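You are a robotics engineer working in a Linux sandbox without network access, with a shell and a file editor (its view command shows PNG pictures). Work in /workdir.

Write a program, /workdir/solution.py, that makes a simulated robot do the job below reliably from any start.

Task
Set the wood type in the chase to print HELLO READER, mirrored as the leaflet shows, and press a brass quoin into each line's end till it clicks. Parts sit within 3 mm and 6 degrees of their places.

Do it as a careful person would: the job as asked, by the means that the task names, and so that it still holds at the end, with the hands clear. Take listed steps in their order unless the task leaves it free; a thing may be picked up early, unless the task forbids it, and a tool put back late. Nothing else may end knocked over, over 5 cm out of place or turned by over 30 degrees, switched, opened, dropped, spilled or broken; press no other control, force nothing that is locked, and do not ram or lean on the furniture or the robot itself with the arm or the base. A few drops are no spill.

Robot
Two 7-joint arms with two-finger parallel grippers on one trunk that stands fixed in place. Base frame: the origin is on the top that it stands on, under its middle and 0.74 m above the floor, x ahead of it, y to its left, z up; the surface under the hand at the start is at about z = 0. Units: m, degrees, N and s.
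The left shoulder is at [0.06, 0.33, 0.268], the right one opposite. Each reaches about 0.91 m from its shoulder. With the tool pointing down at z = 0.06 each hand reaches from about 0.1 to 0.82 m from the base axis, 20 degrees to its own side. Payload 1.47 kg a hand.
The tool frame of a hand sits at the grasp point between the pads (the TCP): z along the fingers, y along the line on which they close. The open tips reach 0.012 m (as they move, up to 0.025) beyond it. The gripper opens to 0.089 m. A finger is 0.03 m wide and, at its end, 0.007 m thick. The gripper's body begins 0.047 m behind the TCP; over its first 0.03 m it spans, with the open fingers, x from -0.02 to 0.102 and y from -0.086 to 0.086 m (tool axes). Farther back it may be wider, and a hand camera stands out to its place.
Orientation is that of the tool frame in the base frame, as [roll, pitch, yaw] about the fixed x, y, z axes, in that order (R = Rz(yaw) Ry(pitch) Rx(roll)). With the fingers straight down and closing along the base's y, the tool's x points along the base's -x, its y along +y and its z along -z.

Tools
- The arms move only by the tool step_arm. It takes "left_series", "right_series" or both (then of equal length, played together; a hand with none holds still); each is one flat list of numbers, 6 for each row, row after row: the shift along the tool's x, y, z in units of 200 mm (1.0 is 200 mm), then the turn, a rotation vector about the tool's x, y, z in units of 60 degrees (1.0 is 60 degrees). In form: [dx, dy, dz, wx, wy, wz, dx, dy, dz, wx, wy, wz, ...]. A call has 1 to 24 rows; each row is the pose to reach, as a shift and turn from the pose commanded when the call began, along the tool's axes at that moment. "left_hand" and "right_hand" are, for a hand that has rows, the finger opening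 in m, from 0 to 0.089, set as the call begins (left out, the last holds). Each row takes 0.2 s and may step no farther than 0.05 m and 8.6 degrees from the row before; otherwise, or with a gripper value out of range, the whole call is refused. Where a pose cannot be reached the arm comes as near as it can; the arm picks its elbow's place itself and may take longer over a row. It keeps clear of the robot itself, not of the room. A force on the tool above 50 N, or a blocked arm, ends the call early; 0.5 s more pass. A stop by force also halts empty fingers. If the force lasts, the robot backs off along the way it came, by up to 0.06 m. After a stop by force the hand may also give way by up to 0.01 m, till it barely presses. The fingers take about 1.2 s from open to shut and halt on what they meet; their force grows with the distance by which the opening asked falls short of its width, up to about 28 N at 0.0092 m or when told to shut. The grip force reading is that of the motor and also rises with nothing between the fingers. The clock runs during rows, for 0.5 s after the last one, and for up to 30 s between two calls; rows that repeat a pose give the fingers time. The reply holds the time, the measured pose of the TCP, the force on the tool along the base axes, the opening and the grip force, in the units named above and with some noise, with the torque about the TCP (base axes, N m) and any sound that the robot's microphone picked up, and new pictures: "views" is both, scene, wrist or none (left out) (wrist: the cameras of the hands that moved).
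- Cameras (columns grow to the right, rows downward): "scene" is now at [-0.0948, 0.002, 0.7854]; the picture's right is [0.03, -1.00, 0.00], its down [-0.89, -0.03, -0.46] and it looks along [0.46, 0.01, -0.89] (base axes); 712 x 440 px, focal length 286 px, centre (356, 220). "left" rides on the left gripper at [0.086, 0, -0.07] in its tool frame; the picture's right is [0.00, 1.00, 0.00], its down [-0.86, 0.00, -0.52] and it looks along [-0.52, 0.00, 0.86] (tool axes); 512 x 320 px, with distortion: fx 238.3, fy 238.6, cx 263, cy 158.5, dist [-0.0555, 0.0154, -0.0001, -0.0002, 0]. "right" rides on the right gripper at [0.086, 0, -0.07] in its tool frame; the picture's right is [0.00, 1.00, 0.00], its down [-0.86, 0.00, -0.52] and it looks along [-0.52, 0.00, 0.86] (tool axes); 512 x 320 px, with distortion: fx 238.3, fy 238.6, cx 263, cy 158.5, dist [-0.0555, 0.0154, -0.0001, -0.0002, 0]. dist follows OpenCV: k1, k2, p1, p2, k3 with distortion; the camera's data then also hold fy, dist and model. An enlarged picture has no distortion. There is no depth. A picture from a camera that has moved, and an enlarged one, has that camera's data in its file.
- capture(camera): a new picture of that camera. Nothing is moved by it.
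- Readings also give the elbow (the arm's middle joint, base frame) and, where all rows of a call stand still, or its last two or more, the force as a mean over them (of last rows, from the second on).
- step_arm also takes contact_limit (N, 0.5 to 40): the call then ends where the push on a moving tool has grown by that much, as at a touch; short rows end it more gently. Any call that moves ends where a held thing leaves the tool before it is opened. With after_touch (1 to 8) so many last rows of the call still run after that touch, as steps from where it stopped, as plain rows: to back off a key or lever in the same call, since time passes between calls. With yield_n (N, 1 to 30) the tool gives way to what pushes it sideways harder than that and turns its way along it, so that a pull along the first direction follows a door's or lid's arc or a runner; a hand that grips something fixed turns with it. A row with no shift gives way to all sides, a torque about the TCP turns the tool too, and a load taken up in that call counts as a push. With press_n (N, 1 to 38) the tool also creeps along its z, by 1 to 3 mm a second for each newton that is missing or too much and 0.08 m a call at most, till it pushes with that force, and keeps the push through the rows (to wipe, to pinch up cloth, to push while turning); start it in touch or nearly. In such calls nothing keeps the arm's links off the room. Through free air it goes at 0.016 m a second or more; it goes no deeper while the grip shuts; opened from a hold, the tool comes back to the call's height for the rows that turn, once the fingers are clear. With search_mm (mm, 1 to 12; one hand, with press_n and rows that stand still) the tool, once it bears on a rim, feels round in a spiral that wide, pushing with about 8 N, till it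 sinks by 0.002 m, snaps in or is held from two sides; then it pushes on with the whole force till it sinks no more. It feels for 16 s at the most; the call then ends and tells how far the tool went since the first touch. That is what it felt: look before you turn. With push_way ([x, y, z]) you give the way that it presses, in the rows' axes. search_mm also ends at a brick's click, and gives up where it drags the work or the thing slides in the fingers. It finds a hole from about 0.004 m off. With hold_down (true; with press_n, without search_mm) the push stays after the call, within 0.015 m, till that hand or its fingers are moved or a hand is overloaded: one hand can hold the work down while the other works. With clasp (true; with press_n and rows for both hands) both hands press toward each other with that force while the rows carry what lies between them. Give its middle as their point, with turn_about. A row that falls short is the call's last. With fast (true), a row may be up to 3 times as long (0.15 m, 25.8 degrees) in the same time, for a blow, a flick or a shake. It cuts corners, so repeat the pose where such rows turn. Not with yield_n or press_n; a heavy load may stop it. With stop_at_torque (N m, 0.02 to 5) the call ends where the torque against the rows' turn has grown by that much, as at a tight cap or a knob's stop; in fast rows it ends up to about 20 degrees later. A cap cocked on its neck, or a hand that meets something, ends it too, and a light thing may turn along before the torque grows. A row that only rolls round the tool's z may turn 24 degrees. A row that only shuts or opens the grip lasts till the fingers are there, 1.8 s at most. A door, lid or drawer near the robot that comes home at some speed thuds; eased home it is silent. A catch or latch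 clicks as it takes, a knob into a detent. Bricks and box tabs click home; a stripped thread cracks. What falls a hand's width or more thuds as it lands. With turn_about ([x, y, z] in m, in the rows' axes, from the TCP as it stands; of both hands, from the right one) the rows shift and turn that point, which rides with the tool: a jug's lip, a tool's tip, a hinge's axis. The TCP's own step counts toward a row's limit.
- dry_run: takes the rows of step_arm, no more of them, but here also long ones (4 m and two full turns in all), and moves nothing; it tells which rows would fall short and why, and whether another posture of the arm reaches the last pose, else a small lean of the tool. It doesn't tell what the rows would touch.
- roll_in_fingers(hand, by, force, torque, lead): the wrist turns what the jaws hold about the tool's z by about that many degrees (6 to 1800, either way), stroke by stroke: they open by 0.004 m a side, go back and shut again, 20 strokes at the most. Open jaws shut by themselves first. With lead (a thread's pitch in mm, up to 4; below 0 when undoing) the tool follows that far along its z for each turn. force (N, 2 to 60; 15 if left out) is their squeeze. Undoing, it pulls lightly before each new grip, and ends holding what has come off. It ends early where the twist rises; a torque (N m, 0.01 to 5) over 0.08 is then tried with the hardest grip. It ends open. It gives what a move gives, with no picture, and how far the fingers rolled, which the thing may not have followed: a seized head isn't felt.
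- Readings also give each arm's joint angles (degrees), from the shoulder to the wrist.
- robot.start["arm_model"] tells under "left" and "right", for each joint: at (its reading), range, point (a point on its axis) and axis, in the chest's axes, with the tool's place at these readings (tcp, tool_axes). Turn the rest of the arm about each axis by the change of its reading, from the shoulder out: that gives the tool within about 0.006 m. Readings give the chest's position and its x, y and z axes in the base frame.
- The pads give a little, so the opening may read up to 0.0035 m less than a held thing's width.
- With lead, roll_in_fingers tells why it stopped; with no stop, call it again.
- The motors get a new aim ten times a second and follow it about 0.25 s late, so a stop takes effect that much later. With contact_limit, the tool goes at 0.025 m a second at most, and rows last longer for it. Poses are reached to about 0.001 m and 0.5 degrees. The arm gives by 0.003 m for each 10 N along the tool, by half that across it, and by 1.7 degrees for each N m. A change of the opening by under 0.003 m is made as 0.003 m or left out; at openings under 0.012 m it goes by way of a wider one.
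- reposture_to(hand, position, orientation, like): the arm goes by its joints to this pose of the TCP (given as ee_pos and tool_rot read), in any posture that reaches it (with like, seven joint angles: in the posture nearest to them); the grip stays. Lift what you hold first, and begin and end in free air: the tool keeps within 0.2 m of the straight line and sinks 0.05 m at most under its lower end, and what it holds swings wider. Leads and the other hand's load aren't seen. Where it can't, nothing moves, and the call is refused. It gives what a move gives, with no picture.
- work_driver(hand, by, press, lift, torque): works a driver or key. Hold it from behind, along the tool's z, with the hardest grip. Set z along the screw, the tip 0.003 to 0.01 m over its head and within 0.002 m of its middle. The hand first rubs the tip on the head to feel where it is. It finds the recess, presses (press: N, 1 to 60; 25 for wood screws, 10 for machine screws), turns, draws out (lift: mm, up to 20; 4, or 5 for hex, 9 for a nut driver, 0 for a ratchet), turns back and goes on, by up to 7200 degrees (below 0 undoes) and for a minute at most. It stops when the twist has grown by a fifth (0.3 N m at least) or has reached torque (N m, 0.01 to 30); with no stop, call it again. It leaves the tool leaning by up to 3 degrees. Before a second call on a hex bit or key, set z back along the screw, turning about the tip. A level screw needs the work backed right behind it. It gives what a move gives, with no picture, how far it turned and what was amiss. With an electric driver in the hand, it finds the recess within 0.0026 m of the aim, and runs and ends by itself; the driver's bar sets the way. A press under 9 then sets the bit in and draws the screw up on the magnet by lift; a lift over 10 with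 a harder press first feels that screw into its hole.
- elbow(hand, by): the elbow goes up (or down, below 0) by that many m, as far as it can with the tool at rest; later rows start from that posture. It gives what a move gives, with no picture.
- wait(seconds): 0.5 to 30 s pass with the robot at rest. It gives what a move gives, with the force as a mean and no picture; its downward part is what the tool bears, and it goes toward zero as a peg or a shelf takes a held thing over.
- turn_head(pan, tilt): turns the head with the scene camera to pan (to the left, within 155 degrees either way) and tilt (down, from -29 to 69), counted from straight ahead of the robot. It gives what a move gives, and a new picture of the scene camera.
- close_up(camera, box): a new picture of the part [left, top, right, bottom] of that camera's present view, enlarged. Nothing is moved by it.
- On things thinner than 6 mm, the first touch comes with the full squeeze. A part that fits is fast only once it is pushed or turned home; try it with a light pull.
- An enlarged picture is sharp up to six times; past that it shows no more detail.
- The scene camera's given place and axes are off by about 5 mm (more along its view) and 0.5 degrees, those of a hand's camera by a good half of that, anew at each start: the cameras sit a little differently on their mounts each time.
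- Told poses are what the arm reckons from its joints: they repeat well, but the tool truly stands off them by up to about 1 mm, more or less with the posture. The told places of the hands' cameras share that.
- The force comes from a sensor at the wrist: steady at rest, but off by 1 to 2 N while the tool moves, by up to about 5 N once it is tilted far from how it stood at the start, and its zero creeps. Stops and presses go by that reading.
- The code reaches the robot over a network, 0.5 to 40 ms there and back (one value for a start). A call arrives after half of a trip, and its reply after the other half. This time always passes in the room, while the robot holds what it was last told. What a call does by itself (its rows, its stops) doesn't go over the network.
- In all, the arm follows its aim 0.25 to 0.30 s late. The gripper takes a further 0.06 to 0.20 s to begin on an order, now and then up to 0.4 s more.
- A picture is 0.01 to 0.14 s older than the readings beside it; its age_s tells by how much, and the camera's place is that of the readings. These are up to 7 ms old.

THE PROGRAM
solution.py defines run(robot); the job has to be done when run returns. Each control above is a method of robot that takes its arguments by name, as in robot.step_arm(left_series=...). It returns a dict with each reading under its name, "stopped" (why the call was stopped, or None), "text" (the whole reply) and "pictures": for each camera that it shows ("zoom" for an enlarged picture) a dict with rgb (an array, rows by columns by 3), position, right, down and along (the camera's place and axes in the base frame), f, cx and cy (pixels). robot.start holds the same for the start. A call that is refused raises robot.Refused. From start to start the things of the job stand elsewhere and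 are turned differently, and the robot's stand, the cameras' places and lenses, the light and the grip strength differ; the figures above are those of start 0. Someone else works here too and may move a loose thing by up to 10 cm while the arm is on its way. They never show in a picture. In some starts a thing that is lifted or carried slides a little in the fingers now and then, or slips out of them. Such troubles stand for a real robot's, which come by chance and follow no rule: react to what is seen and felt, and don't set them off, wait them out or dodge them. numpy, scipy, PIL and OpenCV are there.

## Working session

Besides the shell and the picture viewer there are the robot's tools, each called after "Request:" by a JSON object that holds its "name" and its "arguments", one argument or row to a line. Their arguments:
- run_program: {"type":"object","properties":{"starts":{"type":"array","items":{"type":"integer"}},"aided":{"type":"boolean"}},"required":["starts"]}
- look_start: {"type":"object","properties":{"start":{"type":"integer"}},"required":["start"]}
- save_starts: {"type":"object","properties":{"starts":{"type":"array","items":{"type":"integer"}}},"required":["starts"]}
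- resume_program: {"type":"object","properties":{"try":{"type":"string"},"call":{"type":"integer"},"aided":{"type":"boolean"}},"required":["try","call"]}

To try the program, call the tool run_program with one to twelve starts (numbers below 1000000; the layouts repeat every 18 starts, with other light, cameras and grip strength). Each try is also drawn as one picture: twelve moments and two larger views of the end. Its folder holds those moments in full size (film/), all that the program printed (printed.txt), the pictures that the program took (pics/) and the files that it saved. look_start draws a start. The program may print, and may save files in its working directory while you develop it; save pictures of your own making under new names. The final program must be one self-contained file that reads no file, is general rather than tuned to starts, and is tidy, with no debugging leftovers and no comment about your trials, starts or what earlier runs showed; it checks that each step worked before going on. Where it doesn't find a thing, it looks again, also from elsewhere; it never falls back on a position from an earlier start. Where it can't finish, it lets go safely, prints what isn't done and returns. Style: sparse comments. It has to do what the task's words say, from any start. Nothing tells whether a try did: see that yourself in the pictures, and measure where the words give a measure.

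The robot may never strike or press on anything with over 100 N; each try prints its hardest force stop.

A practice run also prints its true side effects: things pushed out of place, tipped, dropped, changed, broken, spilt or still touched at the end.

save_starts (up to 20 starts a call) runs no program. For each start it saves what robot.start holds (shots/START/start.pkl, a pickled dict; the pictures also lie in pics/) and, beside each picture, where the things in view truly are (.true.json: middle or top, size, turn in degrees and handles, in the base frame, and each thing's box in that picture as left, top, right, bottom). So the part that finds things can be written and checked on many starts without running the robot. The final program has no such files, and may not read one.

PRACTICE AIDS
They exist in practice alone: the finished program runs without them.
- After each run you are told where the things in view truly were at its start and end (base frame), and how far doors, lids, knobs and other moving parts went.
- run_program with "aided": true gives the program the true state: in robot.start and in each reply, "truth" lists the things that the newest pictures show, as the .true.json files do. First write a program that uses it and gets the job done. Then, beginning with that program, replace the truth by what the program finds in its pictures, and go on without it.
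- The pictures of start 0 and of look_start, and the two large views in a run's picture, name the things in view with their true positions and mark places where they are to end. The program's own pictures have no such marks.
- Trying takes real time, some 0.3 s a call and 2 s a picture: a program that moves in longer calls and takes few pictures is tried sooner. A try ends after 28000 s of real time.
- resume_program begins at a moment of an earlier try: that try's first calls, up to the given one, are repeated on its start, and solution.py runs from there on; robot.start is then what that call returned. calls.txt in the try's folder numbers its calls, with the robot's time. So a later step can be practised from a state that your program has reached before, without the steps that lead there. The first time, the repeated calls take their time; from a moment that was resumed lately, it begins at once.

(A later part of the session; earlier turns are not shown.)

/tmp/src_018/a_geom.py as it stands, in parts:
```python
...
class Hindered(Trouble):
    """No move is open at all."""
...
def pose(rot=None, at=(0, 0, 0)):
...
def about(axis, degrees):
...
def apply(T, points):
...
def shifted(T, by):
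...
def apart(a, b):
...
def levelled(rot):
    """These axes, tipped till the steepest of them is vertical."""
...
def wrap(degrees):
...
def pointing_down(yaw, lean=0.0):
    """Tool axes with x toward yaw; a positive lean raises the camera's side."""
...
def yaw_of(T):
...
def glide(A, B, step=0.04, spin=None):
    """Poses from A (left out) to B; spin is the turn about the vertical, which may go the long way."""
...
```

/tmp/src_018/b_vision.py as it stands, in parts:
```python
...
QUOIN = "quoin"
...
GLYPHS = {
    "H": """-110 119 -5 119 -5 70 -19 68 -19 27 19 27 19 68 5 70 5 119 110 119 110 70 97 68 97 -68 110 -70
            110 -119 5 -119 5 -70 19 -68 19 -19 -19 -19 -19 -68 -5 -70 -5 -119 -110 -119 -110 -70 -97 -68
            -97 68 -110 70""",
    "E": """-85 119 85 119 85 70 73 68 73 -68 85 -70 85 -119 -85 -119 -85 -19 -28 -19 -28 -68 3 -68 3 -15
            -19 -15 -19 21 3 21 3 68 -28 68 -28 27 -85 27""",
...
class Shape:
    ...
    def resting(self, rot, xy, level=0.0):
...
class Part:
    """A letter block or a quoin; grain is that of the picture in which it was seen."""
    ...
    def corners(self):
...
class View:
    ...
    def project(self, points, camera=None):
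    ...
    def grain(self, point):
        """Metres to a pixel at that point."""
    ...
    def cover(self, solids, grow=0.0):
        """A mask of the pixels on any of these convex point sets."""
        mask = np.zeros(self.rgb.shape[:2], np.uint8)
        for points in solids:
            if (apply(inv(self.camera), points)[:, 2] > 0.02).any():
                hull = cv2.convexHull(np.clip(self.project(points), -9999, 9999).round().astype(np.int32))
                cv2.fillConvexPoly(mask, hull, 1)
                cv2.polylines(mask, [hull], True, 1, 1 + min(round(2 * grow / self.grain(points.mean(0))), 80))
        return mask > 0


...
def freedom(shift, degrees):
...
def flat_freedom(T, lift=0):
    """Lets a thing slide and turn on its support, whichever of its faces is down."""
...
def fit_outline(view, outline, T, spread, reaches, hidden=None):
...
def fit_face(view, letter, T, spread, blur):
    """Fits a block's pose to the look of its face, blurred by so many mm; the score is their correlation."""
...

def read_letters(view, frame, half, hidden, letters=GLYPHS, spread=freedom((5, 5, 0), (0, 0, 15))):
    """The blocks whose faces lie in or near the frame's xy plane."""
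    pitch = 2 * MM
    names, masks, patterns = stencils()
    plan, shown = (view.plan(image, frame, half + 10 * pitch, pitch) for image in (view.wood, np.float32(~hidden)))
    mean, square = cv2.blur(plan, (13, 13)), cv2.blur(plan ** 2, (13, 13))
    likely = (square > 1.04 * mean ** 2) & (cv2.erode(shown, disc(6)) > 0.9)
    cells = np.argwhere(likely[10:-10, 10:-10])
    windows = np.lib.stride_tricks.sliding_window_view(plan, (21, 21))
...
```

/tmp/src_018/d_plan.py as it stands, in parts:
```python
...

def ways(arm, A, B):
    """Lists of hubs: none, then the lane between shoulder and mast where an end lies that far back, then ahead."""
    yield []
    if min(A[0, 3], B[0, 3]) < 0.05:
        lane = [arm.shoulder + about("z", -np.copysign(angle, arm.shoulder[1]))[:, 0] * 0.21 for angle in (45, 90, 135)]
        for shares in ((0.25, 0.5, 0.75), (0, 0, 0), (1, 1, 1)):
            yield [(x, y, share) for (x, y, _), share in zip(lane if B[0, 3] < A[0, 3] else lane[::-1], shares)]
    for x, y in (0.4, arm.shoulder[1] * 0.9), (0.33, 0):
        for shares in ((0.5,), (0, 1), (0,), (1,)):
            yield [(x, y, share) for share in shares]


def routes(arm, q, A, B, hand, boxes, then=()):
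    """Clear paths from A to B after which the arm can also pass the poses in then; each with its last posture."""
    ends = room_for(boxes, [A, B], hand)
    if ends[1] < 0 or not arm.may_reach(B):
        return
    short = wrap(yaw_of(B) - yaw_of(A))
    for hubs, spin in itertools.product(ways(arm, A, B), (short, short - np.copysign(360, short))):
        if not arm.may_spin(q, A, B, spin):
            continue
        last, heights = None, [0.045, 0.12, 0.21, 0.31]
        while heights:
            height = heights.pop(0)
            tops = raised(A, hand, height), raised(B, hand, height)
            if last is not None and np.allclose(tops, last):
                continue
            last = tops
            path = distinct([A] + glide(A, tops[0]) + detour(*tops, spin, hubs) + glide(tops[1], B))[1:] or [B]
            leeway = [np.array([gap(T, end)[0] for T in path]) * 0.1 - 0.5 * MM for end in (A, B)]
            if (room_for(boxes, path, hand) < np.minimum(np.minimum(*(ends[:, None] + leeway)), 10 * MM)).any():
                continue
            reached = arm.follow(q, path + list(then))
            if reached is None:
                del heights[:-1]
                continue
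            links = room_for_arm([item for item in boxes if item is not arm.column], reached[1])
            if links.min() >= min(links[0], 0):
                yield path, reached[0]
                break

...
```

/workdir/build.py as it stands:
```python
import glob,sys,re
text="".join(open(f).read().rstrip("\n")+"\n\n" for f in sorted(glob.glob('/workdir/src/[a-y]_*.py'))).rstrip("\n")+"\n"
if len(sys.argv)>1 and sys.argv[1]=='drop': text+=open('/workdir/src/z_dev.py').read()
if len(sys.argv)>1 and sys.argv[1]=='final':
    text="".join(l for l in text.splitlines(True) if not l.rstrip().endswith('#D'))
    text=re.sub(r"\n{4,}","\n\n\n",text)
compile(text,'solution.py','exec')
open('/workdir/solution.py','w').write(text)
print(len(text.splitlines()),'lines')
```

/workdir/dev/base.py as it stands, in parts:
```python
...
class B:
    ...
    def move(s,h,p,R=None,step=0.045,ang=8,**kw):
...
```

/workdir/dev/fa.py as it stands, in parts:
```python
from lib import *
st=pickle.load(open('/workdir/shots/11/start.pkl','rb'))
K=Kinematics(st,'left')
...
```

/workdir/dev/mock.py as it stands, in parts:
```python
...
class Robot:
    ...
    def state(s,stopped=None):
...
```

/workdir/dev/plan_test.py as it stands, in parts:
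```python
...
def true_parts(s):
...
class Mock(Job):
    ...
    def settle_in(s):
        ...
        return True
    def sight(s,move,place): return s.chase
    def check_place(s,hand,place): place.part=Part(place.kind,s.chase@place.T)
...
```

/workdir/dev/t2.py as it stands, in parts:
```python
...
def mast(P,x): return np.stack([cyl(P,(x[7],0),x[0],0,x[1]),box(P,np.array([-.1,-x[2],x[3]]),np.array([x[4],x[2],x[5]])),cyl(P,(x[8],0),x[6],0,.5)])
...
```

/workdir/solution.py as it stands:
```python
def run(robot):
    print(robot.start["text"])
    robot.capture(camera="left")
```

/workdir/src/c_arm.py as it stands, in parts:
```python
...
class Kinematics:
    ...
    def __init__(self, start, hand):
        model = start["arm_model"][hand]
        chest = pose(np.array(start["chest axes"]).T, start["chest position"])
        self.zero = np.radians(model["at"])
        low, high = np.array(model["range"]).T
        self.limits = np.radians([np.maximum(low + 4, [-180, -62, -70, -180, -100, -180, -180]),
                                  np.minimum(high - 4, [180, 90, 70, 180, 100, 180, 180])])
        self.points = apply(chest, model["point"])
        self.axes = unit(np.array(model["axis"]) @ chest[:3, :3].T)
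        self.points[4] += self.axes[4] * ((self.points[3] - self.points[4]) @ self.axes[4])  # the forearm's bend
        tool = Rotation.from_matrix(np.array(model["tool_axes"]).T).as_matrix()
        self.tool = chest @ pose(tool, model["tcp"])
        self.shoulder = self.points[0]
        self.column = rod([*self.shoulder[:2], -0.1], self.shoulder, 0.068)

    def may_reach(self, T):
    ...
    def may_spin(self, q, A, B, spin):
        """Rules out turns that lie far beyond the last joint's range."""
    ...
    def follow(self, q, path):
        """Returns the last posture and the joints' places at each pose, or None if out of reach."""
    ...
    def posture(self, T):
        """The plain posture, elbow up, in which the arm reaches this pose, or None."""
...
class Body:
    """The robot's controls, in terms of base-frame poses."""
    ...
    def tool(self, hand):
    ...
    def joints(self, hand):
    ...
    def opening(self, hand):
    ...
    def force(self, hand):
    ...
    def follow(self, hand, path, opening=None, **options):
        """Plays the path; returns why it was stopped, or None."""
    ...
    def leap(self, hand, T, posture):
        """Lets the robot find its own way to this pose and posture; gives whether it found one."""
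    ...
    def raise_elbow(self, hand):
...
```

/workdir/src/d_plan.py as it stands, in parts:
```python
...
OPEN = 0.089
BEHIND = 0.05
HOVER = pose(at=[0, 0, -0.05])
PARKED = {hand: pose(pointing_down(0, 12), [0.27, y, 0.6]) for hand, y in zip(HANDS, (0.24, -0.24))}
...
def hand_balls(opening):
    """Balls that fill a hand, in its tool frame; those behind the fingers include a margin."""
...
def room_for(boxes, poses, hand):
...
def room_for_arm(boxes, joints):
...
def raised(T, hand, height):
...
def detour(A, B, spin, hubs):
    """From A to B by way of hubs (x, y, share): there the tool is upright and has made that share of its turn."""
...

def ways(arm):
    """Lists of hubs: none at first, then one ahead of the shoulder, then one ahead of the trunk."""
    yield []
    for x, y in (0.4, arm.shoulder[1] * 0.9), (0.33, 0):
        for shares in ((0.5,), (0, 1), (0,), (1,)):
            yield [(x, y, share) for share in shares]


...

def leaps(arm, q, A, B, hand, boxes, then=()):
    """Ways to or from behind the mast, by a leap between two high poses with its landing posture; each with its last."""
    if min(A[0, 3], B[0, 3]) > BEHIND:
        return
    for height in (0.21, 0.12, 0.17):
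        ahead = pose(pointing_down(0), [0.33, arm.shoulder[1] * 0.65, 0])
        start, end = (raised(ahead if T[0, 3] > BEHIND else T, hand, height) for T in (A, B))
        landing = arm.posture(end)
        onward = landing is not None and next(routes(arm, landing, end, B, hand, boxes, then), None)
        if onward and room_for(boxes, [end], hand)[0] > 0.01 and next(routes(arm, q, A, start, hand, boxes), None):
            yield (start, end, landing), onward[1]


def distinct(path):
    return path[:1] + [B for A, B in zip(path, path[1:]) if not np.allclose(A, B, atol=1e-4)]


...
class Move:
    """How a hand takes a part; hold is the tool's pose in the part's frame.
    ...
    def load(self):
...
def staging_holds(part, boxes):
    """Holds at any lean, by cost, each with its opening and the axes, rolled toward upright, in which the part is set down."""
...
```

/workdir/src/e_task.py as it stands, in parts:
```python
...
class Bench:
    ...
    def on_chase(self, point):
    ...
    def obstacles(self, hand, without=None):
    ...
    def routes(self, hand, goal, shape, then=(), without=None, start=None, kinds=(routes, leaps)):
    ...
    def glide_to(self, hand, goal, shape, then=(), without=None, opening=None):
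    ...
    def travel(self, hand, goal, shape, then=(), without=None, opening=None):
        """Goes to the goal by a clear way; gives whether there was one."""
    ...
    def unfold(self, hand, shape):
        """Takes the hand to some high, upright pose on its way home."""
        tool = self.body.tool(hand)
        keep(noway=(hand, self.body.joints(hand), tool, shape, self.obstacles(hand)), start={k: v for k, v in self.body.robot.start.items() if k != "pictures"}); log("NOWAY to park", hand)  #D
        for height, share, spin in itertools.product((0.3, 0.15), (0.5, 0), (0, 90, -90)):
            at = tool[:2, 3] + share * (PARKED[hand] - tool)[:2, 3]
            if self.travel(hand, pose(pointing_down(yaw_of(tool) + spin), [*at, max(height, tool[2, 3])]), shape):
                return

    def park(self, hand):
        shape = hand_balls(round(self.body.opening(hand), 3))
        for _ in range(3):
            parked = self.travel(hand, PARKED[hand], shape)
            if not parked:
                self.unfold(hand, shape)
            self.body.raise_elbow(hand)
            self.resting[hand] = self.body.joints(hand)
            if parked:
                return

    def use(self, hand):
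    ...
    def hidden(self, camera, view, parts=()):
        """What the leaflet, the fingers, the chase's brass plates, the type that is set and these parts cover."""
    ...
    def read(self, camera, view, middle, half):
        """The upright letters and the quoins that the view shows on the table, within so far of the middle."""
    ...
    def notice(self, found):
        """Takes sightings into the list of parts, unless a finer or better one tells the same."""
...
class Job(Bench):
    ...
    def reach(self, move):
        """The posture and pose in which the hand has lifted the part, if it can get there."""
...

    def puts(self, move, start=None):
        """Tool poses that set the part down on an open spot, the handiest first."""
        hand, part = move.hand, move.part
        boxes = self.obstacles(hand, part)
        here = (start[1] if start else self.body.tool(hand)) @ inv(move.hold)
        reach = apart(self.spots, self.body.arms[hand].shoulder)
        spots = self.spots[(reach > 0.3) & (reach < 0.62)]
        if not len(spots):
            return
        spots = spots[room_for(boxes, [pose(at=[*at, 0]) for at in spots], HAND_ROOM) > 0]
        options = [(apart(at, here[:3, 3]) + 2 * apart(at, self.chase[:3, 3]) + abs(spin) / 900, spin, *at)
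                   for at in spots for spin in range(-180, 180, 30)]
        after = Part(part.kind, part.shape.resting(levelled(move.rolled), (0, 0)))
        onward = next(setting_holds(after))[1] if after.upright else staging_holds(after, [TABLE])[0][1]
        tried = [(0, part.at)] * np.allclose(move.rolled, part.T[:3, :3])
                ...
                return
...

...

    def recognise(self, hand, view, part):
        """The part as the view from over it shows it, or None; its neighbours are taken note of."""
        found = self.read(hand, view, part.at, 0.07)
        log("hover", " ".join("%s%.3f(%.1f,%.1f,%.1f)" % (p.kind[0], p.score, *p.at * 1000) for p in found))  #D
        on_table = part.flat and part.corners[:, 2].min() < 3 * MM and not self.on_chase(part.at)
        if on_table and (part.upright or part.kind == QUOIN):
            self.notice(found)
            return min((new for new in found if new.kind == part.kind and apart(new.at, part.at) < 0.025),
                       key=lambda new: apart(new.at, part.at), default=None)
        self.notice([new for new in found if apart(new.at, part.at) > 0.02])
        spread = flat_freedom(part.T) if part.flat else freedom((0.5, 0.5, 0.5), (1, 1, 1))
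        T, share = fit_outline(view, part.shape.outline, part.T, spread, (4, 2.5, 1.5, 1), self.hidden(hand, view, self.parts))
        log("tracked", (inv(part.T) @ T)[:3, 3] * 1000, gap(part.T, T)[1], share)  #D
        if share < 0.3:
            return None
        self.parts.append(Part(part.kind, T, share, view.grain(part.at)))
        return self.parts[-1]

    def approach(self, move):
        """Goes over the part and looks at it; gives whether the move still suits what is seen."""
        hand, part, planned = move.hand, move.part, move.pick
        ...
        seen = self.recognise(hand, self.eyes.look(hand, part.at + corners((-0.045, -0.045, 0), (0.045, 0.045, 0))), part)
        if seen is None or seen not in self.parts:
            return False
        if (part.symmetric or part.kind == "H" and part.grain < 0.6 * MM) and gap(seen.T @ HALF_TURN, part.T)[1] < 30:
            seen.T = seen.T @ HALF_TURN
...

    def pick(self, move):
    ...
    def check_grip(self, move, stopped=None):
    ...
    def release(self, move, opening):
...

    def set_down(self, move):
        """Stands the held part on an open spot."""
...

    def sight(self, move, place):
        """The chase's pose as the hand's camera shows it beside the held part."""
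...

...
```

View /tmp/m.png

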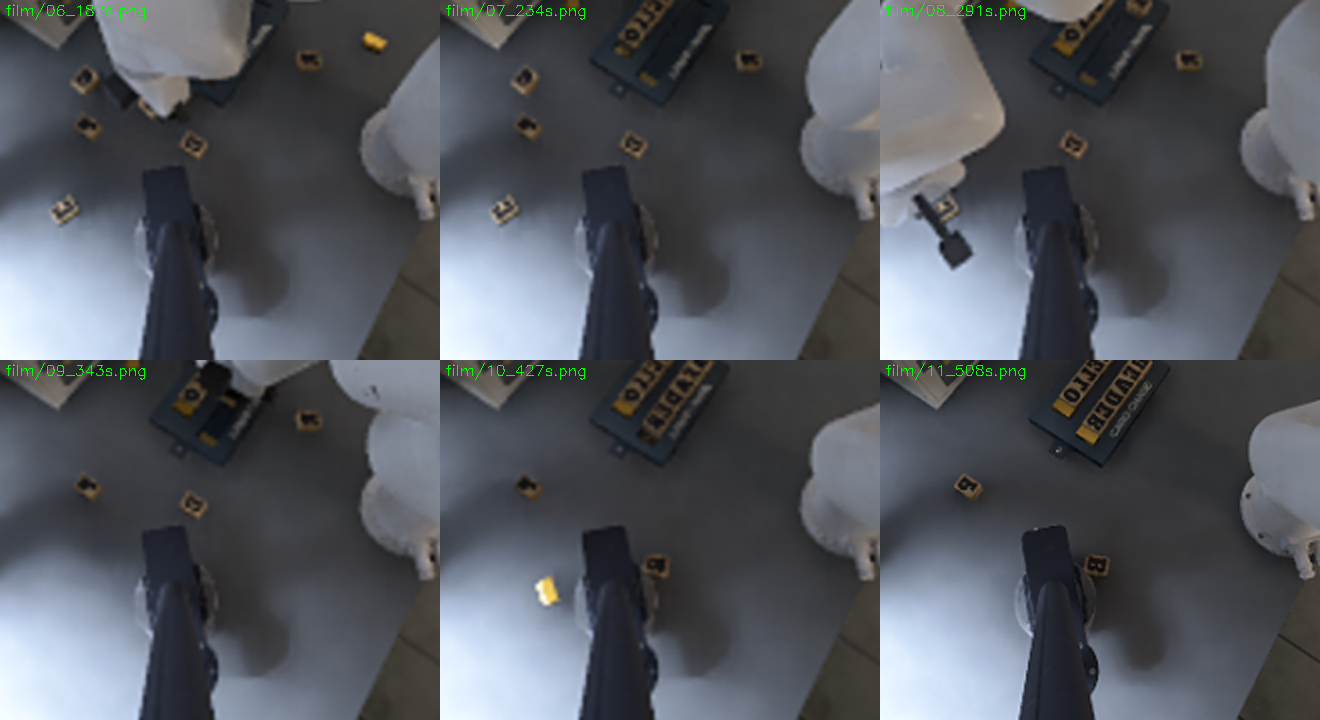

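```bash
cd /workdir; python build.py; python - <<'E'
import pickle,numpy as np
s=pickle.load(open('/workdir/shots/11/start.pkl','rb'))
keys=['arm_model','chest axes','chest position']
open('/workdir/solution.py','a').write('\nMODEL = '+repr({k:(s[k] if not isinstance(s[k],np.ndarray) else s[k].tolist()) for k in keys})+'''

def run(robot):
    robot.start.update({k: v for k, v in MODEL.items() if k not in robot.start})
    body = Body(robot); CLOCK[1] = body
    hand = "right"; arm = body.arms[hand]
    T0, q0 = body.tool(hand), body.joints(hand)
    print(T0[:3, 3], np.degrees(q0))
    def lane(az, r, z, j7=0, lean=0):
        return pose(pointing_down(az - j7, lean), [*(arm.shoulder[:2] + r * about("z", az)[:2, 0]), z])
    tests = [("front", pose(pointing_down(0), [0.35, -0.2, 0.2])), ("parked", PARKED[hand])]
    tests += [((az, r, z, j7), lane(az, r, z, j7)) for az, r, z, j7 in [(20, 0.25, 0.25, 20), (20, 0.25, 0.25, 120), (45, 0.24, 0.2, 120), (45, 0.24, 0.2, 0), (0, 0.3, 0.2, 120), (30, 0.24, 0.35, 120), (30, 0.4, 0.25, 120), (135, 0.24, 0.2, 120), (90, 0.21, 0.2, 120), (90, 0.21, 0.2, 90), (90, 0.21, 0.2, 0)]]
    for name, T in tests:
        q = arm.posture(T)
        if q is None:
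            print(name, "no posture"); continue
        t = body.state["time_s"]
        ok = body.leap(hand, T, q)
        print(name, np.degrees(q).round(), ok, "%.1f" % (body.state["time_s"] - t), body.opening(hand))
        if ok:
            back = body.leap(hand, T0, q0)
            print("   back", back)
            if not back and not (body.leap(hand, PARKED[hand], arm.posture(PARKED[hand])) and body.leap(hand, T0, q0)):
                return
''')
E
```

```text
1942 lines
```

Request:
{"name": "resume_program", "arguments": {
  "try": "018_start47",
  "call": 148
}}

```text
start 47: the program ran to its end; ended at 267 s after 15 calls; force stops 0; side effects: type o1 is still touched; picture: runs/022_start47/film.png
truly, at the start (base frame, m): letter h block middle [0.269, 0.055, 0.012], turned -132.0 degrees; letter e block middle [0.159, -0.15, 0.012], turned 2.0 degrees; letter l block middle [0.387, -0.229, 0.012], turned 124.0 degrees; letter l block middle [0.506, -0.279, 0.012], turned 157.0 degrees; letter r block middle [0.596, -0.204, 0.012], turned 90.0 degrees; letter e block middle [0.357, 0.005, 0.012], turned 121.0 degrees; letter a block middle [0.201, -0.342, 0.012], turned 130.0 degrees; letter d block middle [0.188, 0.042, 0.012], turned -177.0 degrees; letter e block middle [0.194, -0.211, 0.012], turned 125.0 degrees; letter r block middle [0.086, -0.13, 0.012], turned 107.0 degrees; brass quoin middle [0.465, -0.128, 0.008], turned -74.0 degrees; brass quoin middle [0.356, -0.324, 0.008], turned 104.0 degrees; type leaflet middle [0.565, 0.041, 0.133], turned -44.0 degrees; blue ball bead middle [0.509, -0.426, 0.016], turned -45.0 degrees; letter f block middle [0.437, -0.362, 0.012], turned -50.0 degrees; pen end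 knob middle [0.543, -0.392, 0.016], turned -45.0 degrees
truly, at the end (base frame, m): letter h block middle [0.335, -0.132, 0.02], turned -45.0 degrees; letter e block middle [0.159, -0.15, 0.012], turned 2.0 degrees; letter l block middle [0.304, -0.101, 0.02], turned -45.0 degrees; letter l block middle [0.291, -0.087, 0.02], turned -45.0 degrees; letter o block middle [0.271, -0.24, 0.577], turned 1.0 degrees; letter r block middle [0.596, -0.204, 0.012], turned 90.0 degrees; letter e block middle [0.357, 0.005, 0.012], turned 121.0 degrees; letter a block middle [0.201, -0.342, 0.012], turned 130.0 degrees; letter d block middle [0.188, 0.042, 0.012], turned -177.0 degrees; letter e block middle [0.319, -0.115, 0.02], turned -45.0 degrees; letter r block middle [0.086, -0.13, 0.012], turned 107.0 degrees; brass quoin middle [0.465, -0.128, 0.008], turned -74.0 degrees; brass quoin middle [0.356, -0.324, 0.008], turned 104.0 degrees
[-0.159  -0.0197  0.2389] [144.9  -5.5   8.  131.7 -48.2  83.6 130.9]
front [ 24. -28.   0. 148.  -0.  60.  24.] False 0.0 0.0301
parked [ 29. -31.   1.  80.  -6. 120.  26.] False 0.0 0.0301
(20, 0.25, 0.25, 20) [ 20. -47.   0. 151.  -0.  75.  20.] False 0.0 0.0301
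(20, 0.25, 0.25, 120) [ 20. -47.  -0. 151.  -0.  75. 120.] False 0.0 0.0301
(45, 0.24, 0.2, 120) [ 45. -48.  -0. 160.  -0.  68. 120.] False 0.0 0.0301
(45, 0.24, 0.2, 0) [ 45. -48.   0. 160.  -0.  68.   0.] False 0.0 0.0301
(0, 0.3, 0.2, 120) [  0. -33.  -0. 151.  -0.  61. 120.] False 0.0 0.0301
(30, 0.24, 0.35, 120) [ 30. -46.  -0. 135.  -0.  92. 120.] False 0.0 0.0301
(30, 0.4, 0.25, 120) [ 30. -14.  -0. 128.  -0.  66. 120.] False 0.0 0.0301
(135, 0.24, 0.2, 120) [135. -48.  -0. 160.  -0.  68. 120.] True 2.1 0.0301
   back True
(90, 0.21, 0.2, 120) [ 90. -57.  -0. 164.  -0.  73. 120.] True 2.0 0.0301
   back False
```

```bash
cd /workdir; python - <<'E'
def sub(path, old, new):
    s=open(path).read(); assert s.count(old)==1,(path,old,s.count(old)); open(path,'w').write(s.replace(old,new))
s=open('src/d_plan.py').read()
a=s.index('def leaps('); b=s.index('def distinct(')
s=s[:a]+'''def leaps(arm, q, A, B, hand, boxes, then=()):
    """Like routes, for an end far back: a leap between a pose high over it and a gate between shoulder and mast."""
    if min(A[0, 3], B[0, 3]) > BEHIND:
        return
    side = -np.sign(arm.shoulder[1])
    for height, (swing, radius), spin in itertools.product((0.12, 0.17, 0.21), ((80, 0.21), (25, 0.3)), (120, 30)):
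        gate = pose(pointing_down(side * (swing - spin)), arm.shoulder * [1, 1, 0] + about("z", side * swing)[:, 0] * radius)
        start, end = (raised(gate if T[0, 3] > BEHIND else T, hand, height) for T in (A, B))
        landing = arm.posture(end)
        if landing is not None and room_for(boxes, [start, end], hand).min() > 0.01:
            onward = next(routes(arm, landing, end, B, hand, boxes, then), None)
            if onward and next(routes(arm, q, A, start, hand, boxes), None):
                yield (start, end, landing), onward[1]


'''+s[b:]
open('src/d_plan.py','w').write(s)

sub('src/b_vision.py','''            if (apply(inv(self.camera), points)[:, 2] > 0.02).any():
                hull = cv2.convexHull(np.clip(self.project(points), -9999, 9999).round().astype(np.int32))
''','''            depths = apply(inv(self.camera), points)[:, 2] - 0.03
            ahead, behind = np.flatnonzero(depths > 0), np.flatnonzero(depths <= 0)
            cuts = [points[i] + (points[j] - points[i]) * depths[i] / (depths[i] - depths[j]) for i in ahead for j in behind]
            if len(ahead):
                hull = cv2.convexHull(self.project(np.vstack([points[ahead], *cuts])).round().astype(np.int32))
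''')
s=open('src/e_task.py').read()
a=s.index('    def recognise('); b=s.index('    def approach(')
s=s[:a]+'''    def recognise(self, hand, view, part):
        """The part as the view from over it shows it, or None; its neighbours are taken note of."""
        found = self.read(hand, view, part.at, 0.07)
        log("hover", " ".join("%s%.3f(%.1f,%.1f,%.1f)" % (p.kind[0], p.score, *p.at * 1000) for p in found))  #D
        on_table = part.flat and part.corners[:, 2].min() < 3 * MM and not self.on_chase(part.at)
        readable = on_table and (part.upright or part.kind == QUOIN)
        there = [new for new in found if apart(new.at, part.at) < 0.02]
        if readable and there:
            self.notice(found)
            return next((new for new in there if new.kind == part.kind), None)
        self.notice([new for new in found if new not in there])
        spread = flat_freedom(part.T) if part.flat else freedom((0.5, 0.5, 0.5), (1, 1, 1))
        T, share = fit_outline(view, part.shape.outline, part.T, spread, (4, 2.5, 1.5, 1), self.hidden(hand, view, self.parts))
        log("tracked", (inv(part.T) @ T)[:3, 3] * 1000, gap(part.T, T)[1], share)  #D
        if share < (0.5 if readable else 0.3) or readable and part.kind not in (QUOIN, likeliest_letter(view, T)):
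            return None
        self.parts.append(Part(part.kind, T, share, view.grain(part.at)))
        return self.parts[-1]

'''+s[b:]
s=s.replace('''        if seen is None or seen not in self.parts:
            return False
''','''        if seen not in self.parts:
            self.failures.append((hand, planned))
            return False
''')
a=s.index('    def set_down('); b=s.index('    def sight(')
s=s[:a]+'''    def set_down(self, move, shunned=None):
        """Stands the held part on an open spot. An early touch may be on a stray thing, a second one means it has slid."""
        body, hand = self.body, move.hand
        for put in itertools.islice(self.puts(move, shunned=shunned), 4):
            if self.travel(hand, shifted(put, UP * 0.035), move.load, [put]):
                self.check_grip(move)
                body.go(hand, shifted(put, UP * -6 * MM), step=0.006, contact_limit=3)
                self.check_grip(move)
                if body.tool(hand)[2, 3] - put[2, 3] > 17 * MM and shunned is None:
                    log("set down blocked", (body.tool(hand)[2, 3] - put[2, 3]) * 1000)  #D
                    body.go(hand, shifted(put, UP * 0.045))
                    return self.set_down(move, put[:3, 3])
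                T = body.tool(hand) @ inv(move.hold)
                log("set down", T, (body.tool(hand)[2, 3] - put[2, 3]) * 1000, body.force(hand))  #D
                self.parts.append(Part(move.part.kind, move.part.shape.resting(levelled(T[:3, :3]), T[:3, 3])))
                return self.release(move, move.opening)
        self.unfold(hand, move.load)
        raise Hindered("no room to set it down")

'''+s[b:]
s=s.replace('def puts(self, move, start=None):','def puts(self, move, start=None, shunned=None):')
s=s.replace('''        options = [(apart(at, here[:3, 3]) + 2 * apart(at, self.chase[:3, 3]) + abs(spin) / 900, spin, *at)
                   for at in spots for spin in range(-180, 180, 30)]
''','''        costs = apart(spots, here[:3, 3]) + 2 * apart(spots, self.chase[:3, 3])
        if shunned is not None:
            costs += apart(spots, shunned) < 0.07
        options = [(cost + abs(spin) / 900, spin, *at) for cost, at in zip(costs, spots) for spin in range(-180, 180, 30)]
''')
s=s.replace('''        """Takes the hand to some high, upright pose on its way home."""''','''        """Takes a hand that finds no way on to some high, upright pose."""''')
s=s.replace('''                return

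    def park(self, hand):''','''                break
        self.body.raise_elbow(hand)

    def park(self, hand):''')
s=s.replace('''            parked = self.travel(hand, PARKED[hand], shape)
            if not parked:
                self.unfold(hand, shape)
            self.body.raise_elbow(hand)
            self.resting[hand] = self.body.joints(hand)
            if parked:
                return
''','''            if self.travel(hand, PARKED[hand], shape):
                self.body.raise_elbow(hand)
                break
            self.unfold(hand, shape)
        self.resting[hand] = self.body.joints(hand)
''')
open('src/e_task.py','w').write(s)
sub('src/b_vision.py','''def read_letters(''','''def likeliest_letter(view, T):
    """The letter that a block in this pose seems to bear, or None."""
    best = max((fit_face(view, letter, T, freedom((2, 2, 0), (0, 0, 3)), 0.45) for letter in GLYPHS), key=lambda fit: fit.score)
    return best.kind if best.score > 0.6 else None


def read_letters(''')
E
cd dev; cat > /tmp/p.py <<'E'
s=open('plan_test.py').read()
if 'HEIGHTS' not in s:
    s=s.replace("    def sight(s,move,place)","""    def glide_to(s,hand,goal,shape,*a,**k):
        f=s.body.follow
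        def spy(h,path,*b,**kw):
            if s.held:
                z=max((T@inv(s.held.hold))[2,3] for T in path)
                if z>0.1: s.note.append('^%.0f'%(z*100))  # HEIGHTS
            return f(h,path,*b,**kw)
        s.body.follow=spy
        try: return Job.glide_to(s,hand,goal,shape,*a,**k)
        finally: s.body.follow=f
    def sight(s,move,place)""")
    open('plan_test.py','w').write(s)
E
python /tmp/p.py; (OYAW=46.4 timeout 570 python plan_test.py 11 2 3 15 16  > /tmp/mockA.txt 2>&1 &) ; OYAW=42 timeout 400 python plan_test.py 0 1 4 5 6 7 8 9 10 12 13 14 17 > /tmp/mockB.txt 2>&1; cut -c1-200 /tmp/mockA.txt /tmp/mockB.txt | sed 's/ l\[.*\] r\[[^]]*\]//'
```

```text
0 Hl El Ll Ll Or*-10 Or qr*0 qr*-20 ^13 qr Rr Er Ar Dr Er Rr*0 Rr ql*-20 (6s) ql | 17s calls 204 sim 418
1 Hl El Ll Ll Ol ql*-20 qr Rr Er Ar Dr Er Rl ql*0 ql*-20 ^13 qr | 30s calls 190 sim 380
4 Hr Er Lr Lr Or ql*0 (6s) ql*-20 ql Rl El Ar Dr Er Rr qr*-20 ^13 (7s) qr | 26s calls 180 sim 350
5 Hl El Ll Ll Or qr*0 qr*-20 ^22 qr Rr Er Ar Dr Er Rr qr*-20 qr | 16s calls 181 sim 343
6 Hr Er Lr Lr Orn qr*-20 qr Rr Er Ar Dl El Rl NOWAY qr*-20 qr | 12s calls 173 sim 327
   mock: unreachable ['advance', 'set_down', 'go', 'follow', 'step'] 6 7 [  38.   18.  -13.  153.   74.   68. -171.] [0.2  0.07 0.02]
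7 Hr Er Lr Lr Or qr*-10 qr*0 ql*-20 ^13 ql Rl El Al Dl El Rr*-20 Rr qr*-20 qr | 23s calls 197 sim 367
8 Hl El Ll Ll Ol ql*-20 ql Rl Er ^22 Ar Dr Er*-10 Er Rr qr*-20 qr | 14s calls 178 sim 339
9 Hl El Ll Lr Or ql*54 ql Rl El Al Dl El Rr*-20 Rr qr*-20 qr | 23s calls 187 sim 366
10 Hl El Ll Ll Oln ql*-20 ql Rl El Al Dl El Rr qr*-20 qr | 15s calls 177 sim 361
12 Hl NOWAY Er Lr Lr Or*0 Or ql*-20n ql Rl*0 Rl Er Al Dl Er ^32 Rr*0 Rr qr*0 qr*-20 qr | 22s calls 221 sim 448
13 Hl El Ll Ll Ol qr*-20 (8s) qr Rr Er Ar Dl Eln Rl ql*-20 ql | 22s calls 174 sim 332
   mock: unreachable ['advance', 'set_down', 'go', 'follow', 'step'] 6 7 [  30.   18.   -9.  152.   69.   68. -170.] [ 0.21 -0.08  0.02]
   mock: unreachable ['set_down', 'set_down', 'go', 'follow', 'step'] 6 7 [ 11.  27.  54. 156. -95.  83. 170.] [ 0.33 -0.15  0.02]
14 Hr Er Lr Lr Or ql*-20 ^32 ql Rl El Al Dl Er Rr qr*-20 ^13 (10s) qr | 23s calls 176 sim 352
17 Hl El Ll Ll Ol ql*-20 qr Rr Er Ar Dr Er*0 Er Rr qr*0 ^13 qr*-20 qr | 14s calls 190 sim 367
```

```bash
pgrep -fa plan_test; cut -c1-200 /tmp/mockA.txt | sed 's/ l\[.*\] r\[[^]]*\]//'
```

```text
(no output)
```

```bash
cd /workdir; python - <<'E'
s=open('src/d_plan.py').read()
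a=s.index('def ways('); b=s.index('def leaps(')
s=s[:a]+'''def ways(arm, A, B):
    """Lists of hubs: none at first, then one ahead of the shoulder, then one ahead of the trunk."""
    yield ()
    if min(A[0, 3], B[0, 3]) > BEHIND:
        for x, y in (0.4, arm.shoulder[1] * 0.9), (0.33, 0):
            for shares in ((0.5,), (0, 1), (0,), (1,)):
                yield tuple((x, y, share) for share in shares)


def strayed(T, end):
    """How far a pose lies from a path's end; a straight lift counts little."""
    return np.linalg.norm((T - end)[:3, 3] * [1, 1, 0.1]) + gap(T, end)[1] / 600


def routes(arm, q, A, B, hand, boxes, then=()):
    """Clear paths from A to B, low ones first, after which the arm can pass the poses in then; each with its last posture."""
    ends = room_for(boxes, [A, B], hand)
    if ends[1] < 0 or not arm.may_reach(B):
        return
    short, tried = wrap(yaw_of(B) - yaw_of(A)), set()
    spins = [spin for spin in (short, short - np.copysign(360, short)) if arm.may_spin(q, A, B, spin)]
    for heights, hubs, spin in itertools.product(((0.045, 0.12), (0.21,), (0.31,)), ways(arm, A, B), spins):
        for height in heights:
            tops = raised(A, hand, height), raised(B, hand, height)
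            way = hubs, spin, tops[0][2, 3], tops[1][2, 3]
            if way in tried:
                continue
            tried.add(way)
            path = distinct([A] + glide(A, tops[0]) + detour(*tops, spin, hubs) + glide(tops[1], B))[1:] or [B]
            leeway = [[strayed(T, end) * 0.1 - 0.5 * MM for T in path] for end in (A, B)]
            if (room_for(boxes, path, hand) < np.minimum(np.minimum(*(ends[:, None] + leeway)), 10 * MM)).any():
                continue
            reached = arm.follow(q, path + list(then))
            if reached is None:
                break
            links = room_for_arm([item for item in boxes if item is not arm.column], reached[1])
            if links.min() >= min(links[0], 0):
                yield path, reached[0]
                break


'''+s[b:]
s=s.replace('BEHIND = 0.05','BEHIND = 0.0')
open('src/d_plan.py','w').write(s)
E
cd dev; (OYAW=46.4 timeout 300 python plan_test.py 11 2 3 15 16  > /tmp/mockA.txt 2>&1 &) ; OYAW=42 timeout 290 python plan_test.py 5 8 12 14 0 1 4 7 > /tmp/mockB.txt 2>&1; sleep 10; cut -c1-200 /tmp/mockA.txt /tmp/mockB.txt | sed 's/ l\[.*\] r\[[^]]*\]//'
```

```text
5 Hl El Ll Ll Or qr*0 qr*-20 qr Rr Er Ar Dr Er Rr qr*-20 ql (7s) | 26s calls 185 sim 353
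8 Hl El Ll Ll Ol ql*-20 ql Rl Er Ar Dr Er*-10 Er Rr qr*-20 ^13 qr | 17s calls 180 sim 345
12 Hl NOWAY Er Lr Lr Or*0 Or ql*-20n ql Rl*0 Rl Er Al Dl Er Rr*0 Rr qr*0 qr*-20 qr | 25s calls 221 sim 452
   mock: unreachable ['advance', 'set_down', 'go', 'follow', 'step'] 6 7 [  30.   18.   -9.  152.   69.   68. -170.] [ 0.21 -0.08  0.02]
   mock: unreachable ['set_down', 'set_down', 'go', 'follow', 'step'] 6 7 [ 11.  27.  54. 156. -95.  83. 170.] [ 0.33 -0.15  0.02]
14 Hr Er Lr Lr Or ql*-20 ^13 ql Rl El Al Dl Er Rr qr*-20 ^13 (14s) qr | 28s calls 176 sim 349
0 Hl El Ll Ll Or*-10 Or qr*0 qr*-20 ^13 qr Rr Er Ar Dr Er Rr*0 Rr ql*-20 (11s) ql | 28s calls 204 sim 418
1 Hl El Ll Ll Ol ql*-20 (5s) qr Rr Er Ar Dr Er Rl ql*0 ql*-20 ^13 qr | 36s calls 190 sim 380
4 Hr Er Lr Lr Or ql*0 ql*-20 ql Rl El Ar Dr Er Rr qr*-20 ^13 (7s) qr | 23s calls 180 sim 341
   mock: unreachable ['advance', 'set_down', 'go', 'follow', 'step'] 6 7 [  38.   18.  -13.  153.   74.   68. -171.] [0.2  0.07 0.02]
7 Hr Er Lr Lr Or qr*-10 qr*0 ql*-20 ^13 (5s) ql Rl El Al Dl El Rr*-20 Rr qr*-20 qr | 28s calls 197 sim 367
```

```bash
cd /workdir/dev; cat > o11z.py <<'E'
from plan_test import *
import cProfile,pstats
r=Robot(11); j=Mock(r); j.truth=true_parts(11); j.note=[]
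j.settle_in()
O=[p for p in j.parts if p.kind=='O'][0]
hand='right'; arm=j.body.arms[hand]; boxes=j.obstacles(hand,O)
side=1
for height,(swing,radius),spin in itertools.product((0.12,0.21),((80,0.21),(90,0.2),(70,0.21),(25,0.3)),(150,120,90,30,-30,-90)):
    gate = pose(pointing_down(side * (swing - spin)), arm.shoulder * [1, 1, 0] + about("z", side * swing)[:, 0] * radius)
    g=raised(gate,hand_balls(0.042),height); q=arm.posture(g)
    t=time.time(); rt=next(routes(arm,j.body.joints(hand),j.body.tool(hand),g,hand_balls(0.042),boxes),None)
    print(height,swing,radius,spin,'room %.3f'%room_for(boxes,[g],hand_balls(0.042))[0],None if q is None else np.degrees(q).round(),rt and np.degrees(rt[1]).round(),'%.1f'%(time.time()-t))
for c,hold,op,rolled in staging_holds(O,boxes)[:30]:
    m=Move(hand,O,hold,op,rolled=rolled); t=time.time(); st=j.reach(m); t1=time.time()-t
    print(round(yaw_of(m.pick)),round(np.degrees(np.arcsin(m.pick[2,0]))),st and np.degrees(st[0]).round(),'%.1f'%t1,flush=True)
    if st:
        t=time.time(); p=next(j.puts(m,st),None); print('  put',p is not None and p[:3,3],'%.1f'%(time.time()-t),flush=True)
E
OYAW=46.4 timeout 280 python o11z.py 2>&1 | cut -c1-200
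```

```text
0.12 80 0.21 150 room 0.012 [ 80. -54.  -0. 171.  -0.  62. 150.] [ 49. -61.  32. 170.  30.  70. 125.] 0.0
0.12 80 0.21 120 room 0.012 [ 80. -54.  -0. 171.  -0.  62. 120.] [ 55. -58.  27. 170.  24.  67. 100.] 0.0
0.12 80 0.21 90 room 0.012 [ 80. -54.  -0. 171.   0.  62.  90.] [ 61. -56.  21. 171.  19.  65.  74.] 0.0
0.12 80 0.21 30 room 0.012 [ 80. -54.   0. 171.   0.  62.  30.] [ 72. -54.   8. 171.   7.  63.  24.] 0.0
0.12 80 0.21 -30 room 0.012 [ 80. -54.  -0. 171.   0.  62. -30.] [ 84. -54.  -5. 171.  -4.  62. -26.] 0.0
0.12 80 0.21 -90 room 0.012 [ 80. -54.  -0. 172.   0.  62. -90.] [ 96. -56. -18. 171. -16.  64. -77.] 0.0
0.12 90 0.2 150 room 0.012 [ 90. -57.  -0. 173.  -0.  65. 150.] None 1.0
0.12 90 0.2 120 room 0.012 [ 90. -57.  -0. 173.  -0.  65. 120.] None 0.4
0.12 90 0.2 90 room 0.012 [ 90. -57.  -0. 173.   0.  65.  90.] None 0.3
0.12 90 0.2 30 room 0.012 [ 90. -57.   0. 173.   0.  65.  30.] [ 72. -60.  19. 172.  18.  67.  15.] 0.1
0.12 90 0.2 -30 room 0.003 [ 90. -57.  -0. 173.   0.  65. -30.] [ 81. -58.  10. 173.  10.  65. -38.] 0.1
0.12 90 0.2 -90 room 0.012 [ 90. -57.  -0. 173.   0.  65. -90.] [ 89. -57.   1. 173.   1.  65. -91.] 0.1
0.12 70 0.21 150 room 0.012 [ 70. -54.  -0. 171.  -0.  62. 150.] [ 43. -59.  29. 170.  26.  68. 128.] 0.0
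0.12 70 0.21 120 room 0.012 [ 70. -54.  -0. 171.  -0.  62. 120.] [ 48. -57.  23. 171.  21.  66. 102.] 0.0
0.12 70 0.21 90 room 0.012 [ 70. -54.  -0. 171.   0.  62.  90.] [ 54. -56.  17. 171.  16.  64.  77.] 0.0
0.12 70 0.21 30 room 0.012 [ 70. -54.   0. 171.   0.  62.  30.] [ 66. -54.   5. 171.   4.  62.  26.] 0.0
0.12 70 0.21 -30 room 0.012 [ 70. -54.  -0. 171.   0.  62. -30.] [ 77. -54.  -8. 171.  -7.  63. -24.] 0.0
0.12 70 0.21 -90 room 0.012 [ 70. -54.  -0. 172.   0.  62. -90.] [ 89. -56. -21. 171. -19.  65. -74.] 0.0
0.12 25 0.3 150 room 0.012 [ 25. -28.  -0. 157.  -0.  50. 150.] [ -1. -30.  27. 157.  17.  52. 137.] 0.0
0.12 25 0.3 120 room 0.012 [ 25. -28.  -0. 157.  -0.  50. 120.] [  7. -29.  19. 157.  11.  51. 111.] 0.0
0.12 25 0.3 90 room 0.012 [ 25. -28.  -0. 157.   0.  50.  90.] [ 15. -28.  10. 157.   6.  51.  85.] 0.0
0.12 25 0.3 30 room 0.012 [ 25. -28.   0. 157.   0.  50.  30.] [ 31. -28.  -6. 157.  -4.  50.  33.] 0.0
0.12 25 0.3 -30 room 0.012 [ 25. -28.  -0. 157.   0.  50. -30.] [ 48. -30. -24. 157. -15.  52. -18.] 0.0
0.12 25 0.3 -90 room 0.012 [ 25. -28.   0. 157.   0.  50. -90.] [ 66. -36. -41. 156. -28.  56. -68.] 0.0
0.21 80 0.21 150 room 0.012 [ 80. -57.  -0. 158.  -0.  79. 150.] None 0.8
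0.21 80 0.21 120 room 0.012 [ 80. -57.  -0. 158.  -0.  79. 120.] None 0.3
0.21 80 0.21 90 room 0.012 [ 80. -57.  -0. 158.   0.  79.  90.] [ 49. -62.  22. 157.  19.  83.  68.] 0.1
0.21 80 0.21 30 room 0.012 [ 80. -57.   0. 158.   0.  79.  30.] [ 56. -60.  17. 157.  15.  82.  13.] 0.0
0.21 80 0.21 -30 room 0.012 [ 80. -57.  -0. 158.   0.  79. -30.] [ 75. -57.   3. 158.   3.  79. -33.] 0.0
0.21 80 0.21 -90 room 0.012 [ 80. -57.  -0. 158.   0.  79. -90.] [ 95. -58. -11. 158.  -9.  80. -79.] 0.0
0.21 90 0.2 150 room 0.012 [ 90. -60.  -0. 159.  -0.  81. 150.] None 0.7
0.21 90 0.2 120 room 0.012 [ 90. -60.  -0. 159.  -0.  81. 120.] None 0.3
0.21 90 0.2 90 room 0.012 [ 90. -60.  -0. 159.   0.  81.  90.] None 0.3
0.21 90 0.2 30 room 0.012 [ 90. -60.   0. 159.   0.  81.  30.] None 0.3
0.21 90 0.2 -30 room 0.010 [ 90. -60.  -0. 159.   0.  81. -30.] [ 76. -61.  10. 159.   9.  82. -40.] 0.1
0.21 90 0.2 -90 room 0.012 [ 90. -60.  -0. 159.   0.  81. -90.] [ 87. -60.   2. 159.   2.  81. -92.] 0.1
0.21 70 0.21 150 room 0.012 [ 70. -57.  -0. 158.  -0.  79. 150.] [ 43. -61.  20. 157.  17.  83. 130.] 0.2
0.21 70 0.21 120 room 0.012 [ 70. -57.  -0. 158.  -0.  79. 120.] [ 40. -62.  21. 157.  19.  83.  98.] 0.1
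0.21 70 0.21 90 room 0.012 [ 70. -57.  -0. 158.   0.  79.  90.] [ 43. -61.  19. 157.  17.  82.  71.] 0.0
0.21 70 0.21 30 room 0.012 [ 70. -57.   0. 158.   0.  79.  30.] [ 52. -59.  13. 158.  12.  81.  17.] 0.0
0.21 70 0.21 -30 room 0.012 [ 70. -57.  -0. 158.   0.  79. -30.] [ 70. -57.  -0. 158.  -0.  79. -30.] 0.0
0.21 70 0.21 -90 room 0.012 [ 70. -57.  -0. 158.   0.  79. -90.] [ 89. -59. -14. 158. -12.  81. -76.] 0.0
0.21 25 0.3 150 room 0.012 [ 25. -34.  -0. 146.   0.  68. 150.] [ -2. -38.  23. 146.  15.  70. 136.] 0.0
0.21 25 0.3 120 room 0.012 [ 25. -34.  -0. 146.   0.  68. 120.] [  6. -36.  16. 146.  10.  69. 110.] 0.0
0.21 25 0.3 90 room 0.012 [ 25. -34.  -0. 146.   0.  68.  90.] [ 14. -35.   9. 146.   6.  68.  85.] 0.0
0.21 25 0.3 30 room 0.012 [ 25. -34.   0. 146.   0.  68.  30.] [ 31. -35.  -5. 146.  -3.  68.  33.] 0.0
0.21 25 0.3 -30 room 0.012 [ 25. -34.   0. 146.   0.  68. -30.] [ 48. -37. -20. 146. -12.  69. -18.] 0.0
0.21 25 0.3 -90 room 0.012 [ 25. -34.   0. 146.   0.  68. -90.] [ 66. -42. -34. 145. -23.  73. -68.] 0.0
136 -10 [120.  11.  -1. 132.  -4.  47. -15.] 0.1
  put False 16.4
136 -20 None 0.2
-44 20 [121.  17.  -1. 122.  -6.  60. 168.] 0.3
  put False 1.7
-44 28 [123.  23.  -2. 115.  -7.  70. 169.] 0.1
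  put False 12.7
136 -28 None 0.3
-44 36 [124.  29.  -2. 106.  -8.  80. 169.] 0.2
  put False 43.6
-44 45 [125.  37.  -2.  96.  -8.  91. 170.] 0.1
  put False 56.1
-44 54 [126.  46.  -2.  86.  -9. 102. 169.] 0.1
  put False 49.8
46 54 [157.  15.  -7. 140. -60.  62. 152.] 0.1
  put [ 0.38 -0.07  0.03] 0.4
46 45 [152.   8.  -6. 143. -57.  55. 144.] 0.1
  put [ 0.37 -0.07  0.03] 0.3
-44 62 [127.  54.  -3.  75. -10. 112. 169.] 0.2
  put False 80.3
46 62 [159.  19. -11. 139. -66.  65. 156.] 0.1
```

```bash
cd /workdir; python - <<'E'
def sub(path, old, new):
    s=open(path).read(); assert s.count(old)==1,(path,old,s.count(old)); open(path,'w').write(s.replace(old,new))
sub('src/d_plan.py','''        if landing is not None and room_for(boxes, [start, end], hand).min() > 0.01:
            onward = next(routes(arm, landing, end, B, hand, boxes, then), None)
            if onward and next(routes(arm, q, A, start, hand, boxes), None):
                yield (start, end, landing), onward[1]
''','''        if landing is None or room_for(boxes, [start, end], hand).min() < 0.01:
            continue
        onward = next(routes(arm, q, A, start, hand, boxes), None) and next(routes(arm, landing, end, B, hand, boxes, then), None)
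        if onward:
            yield (start, end, landing), onward[1]
''')
E
cd dev; (OYAW=46.4 timeout 400 python plan_test.py 11 2 3  > /tmp/mockA.txt 2>&1 &) ; OYAW=42 timeout 390 python plan_test.py 11 15 16 > /tmp/mockB.txt 2>&1; sleep 10; cut -c1-200 /tmp/mockA.txt /tmp/mockB.txt | sed 's/ l\[.*\] r\[[^]]*\]//'
```

```text
   leap right [-0.15 -0.02  0.15] [158.   1.  -6. 140. -55.  71. 141.]
   leap right [ 0.33 -0.2   0.16] [ 25. -29.  -0. 156.  -0.  53. 120.]
11 Hr Er Lr Lr Or*54 ^13 ^13 (61s) Ol ql*-20 (8s) ql Rl ^13 El Al Dl El Rr qr*-20 (7s) qr | 95s calls 199 sim 418
2 Hl Er Lr Lr Or qr*-20 qr Rr Er Ar Dr Er*0 Er Rl qr*-20 qr | 20s calls 180 sim 349
3 Hl El ^13 Ll Lr Ol*0 (7s) Ol qr*-20 qr Rr Er Al Dl El Rl qr*-20 qr | 31s calls 189 sim 383
   leap right [-0.16 -0.02  0.15] [152.  -1.  -5. 139. -48.  66. 135.]
   leap right [ 0.33 -0.2   0.16] [ 25. -29.   0. 156.   0.  54.  30.]
11 Hr Er Lr Lr Or*45 ^13 ^13 (56s) Or qr*-20 qr Rr El Al*0 Al*-0 Al Dl El Rl qr*-20 qr | 86s calls 210 sim 414
15 Hl ^13 El Ll Ll*-10 Ll Ol qr*-20 (9s) qr Rr Er Ar Dr El*-10 El Rr qr*-20 qr | 33s calls 198 sim 404
   mock: unreachable ['advance', 'pick', 'go', 'follow', 'step'] 5 6 [ 39. -30. -32. 177. -29.  33. -57.] [ 0.27 -0.26  0.04]
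the O of HELLO: the fingers met something
16 Hl*-10 Hl El Ll Lr Or Or ql*-28 (6s) ql Rl Er Ar Dl Er Rr qr*0 qr*-20 qr*-0 qr | 37s calls 217 sim 440
```

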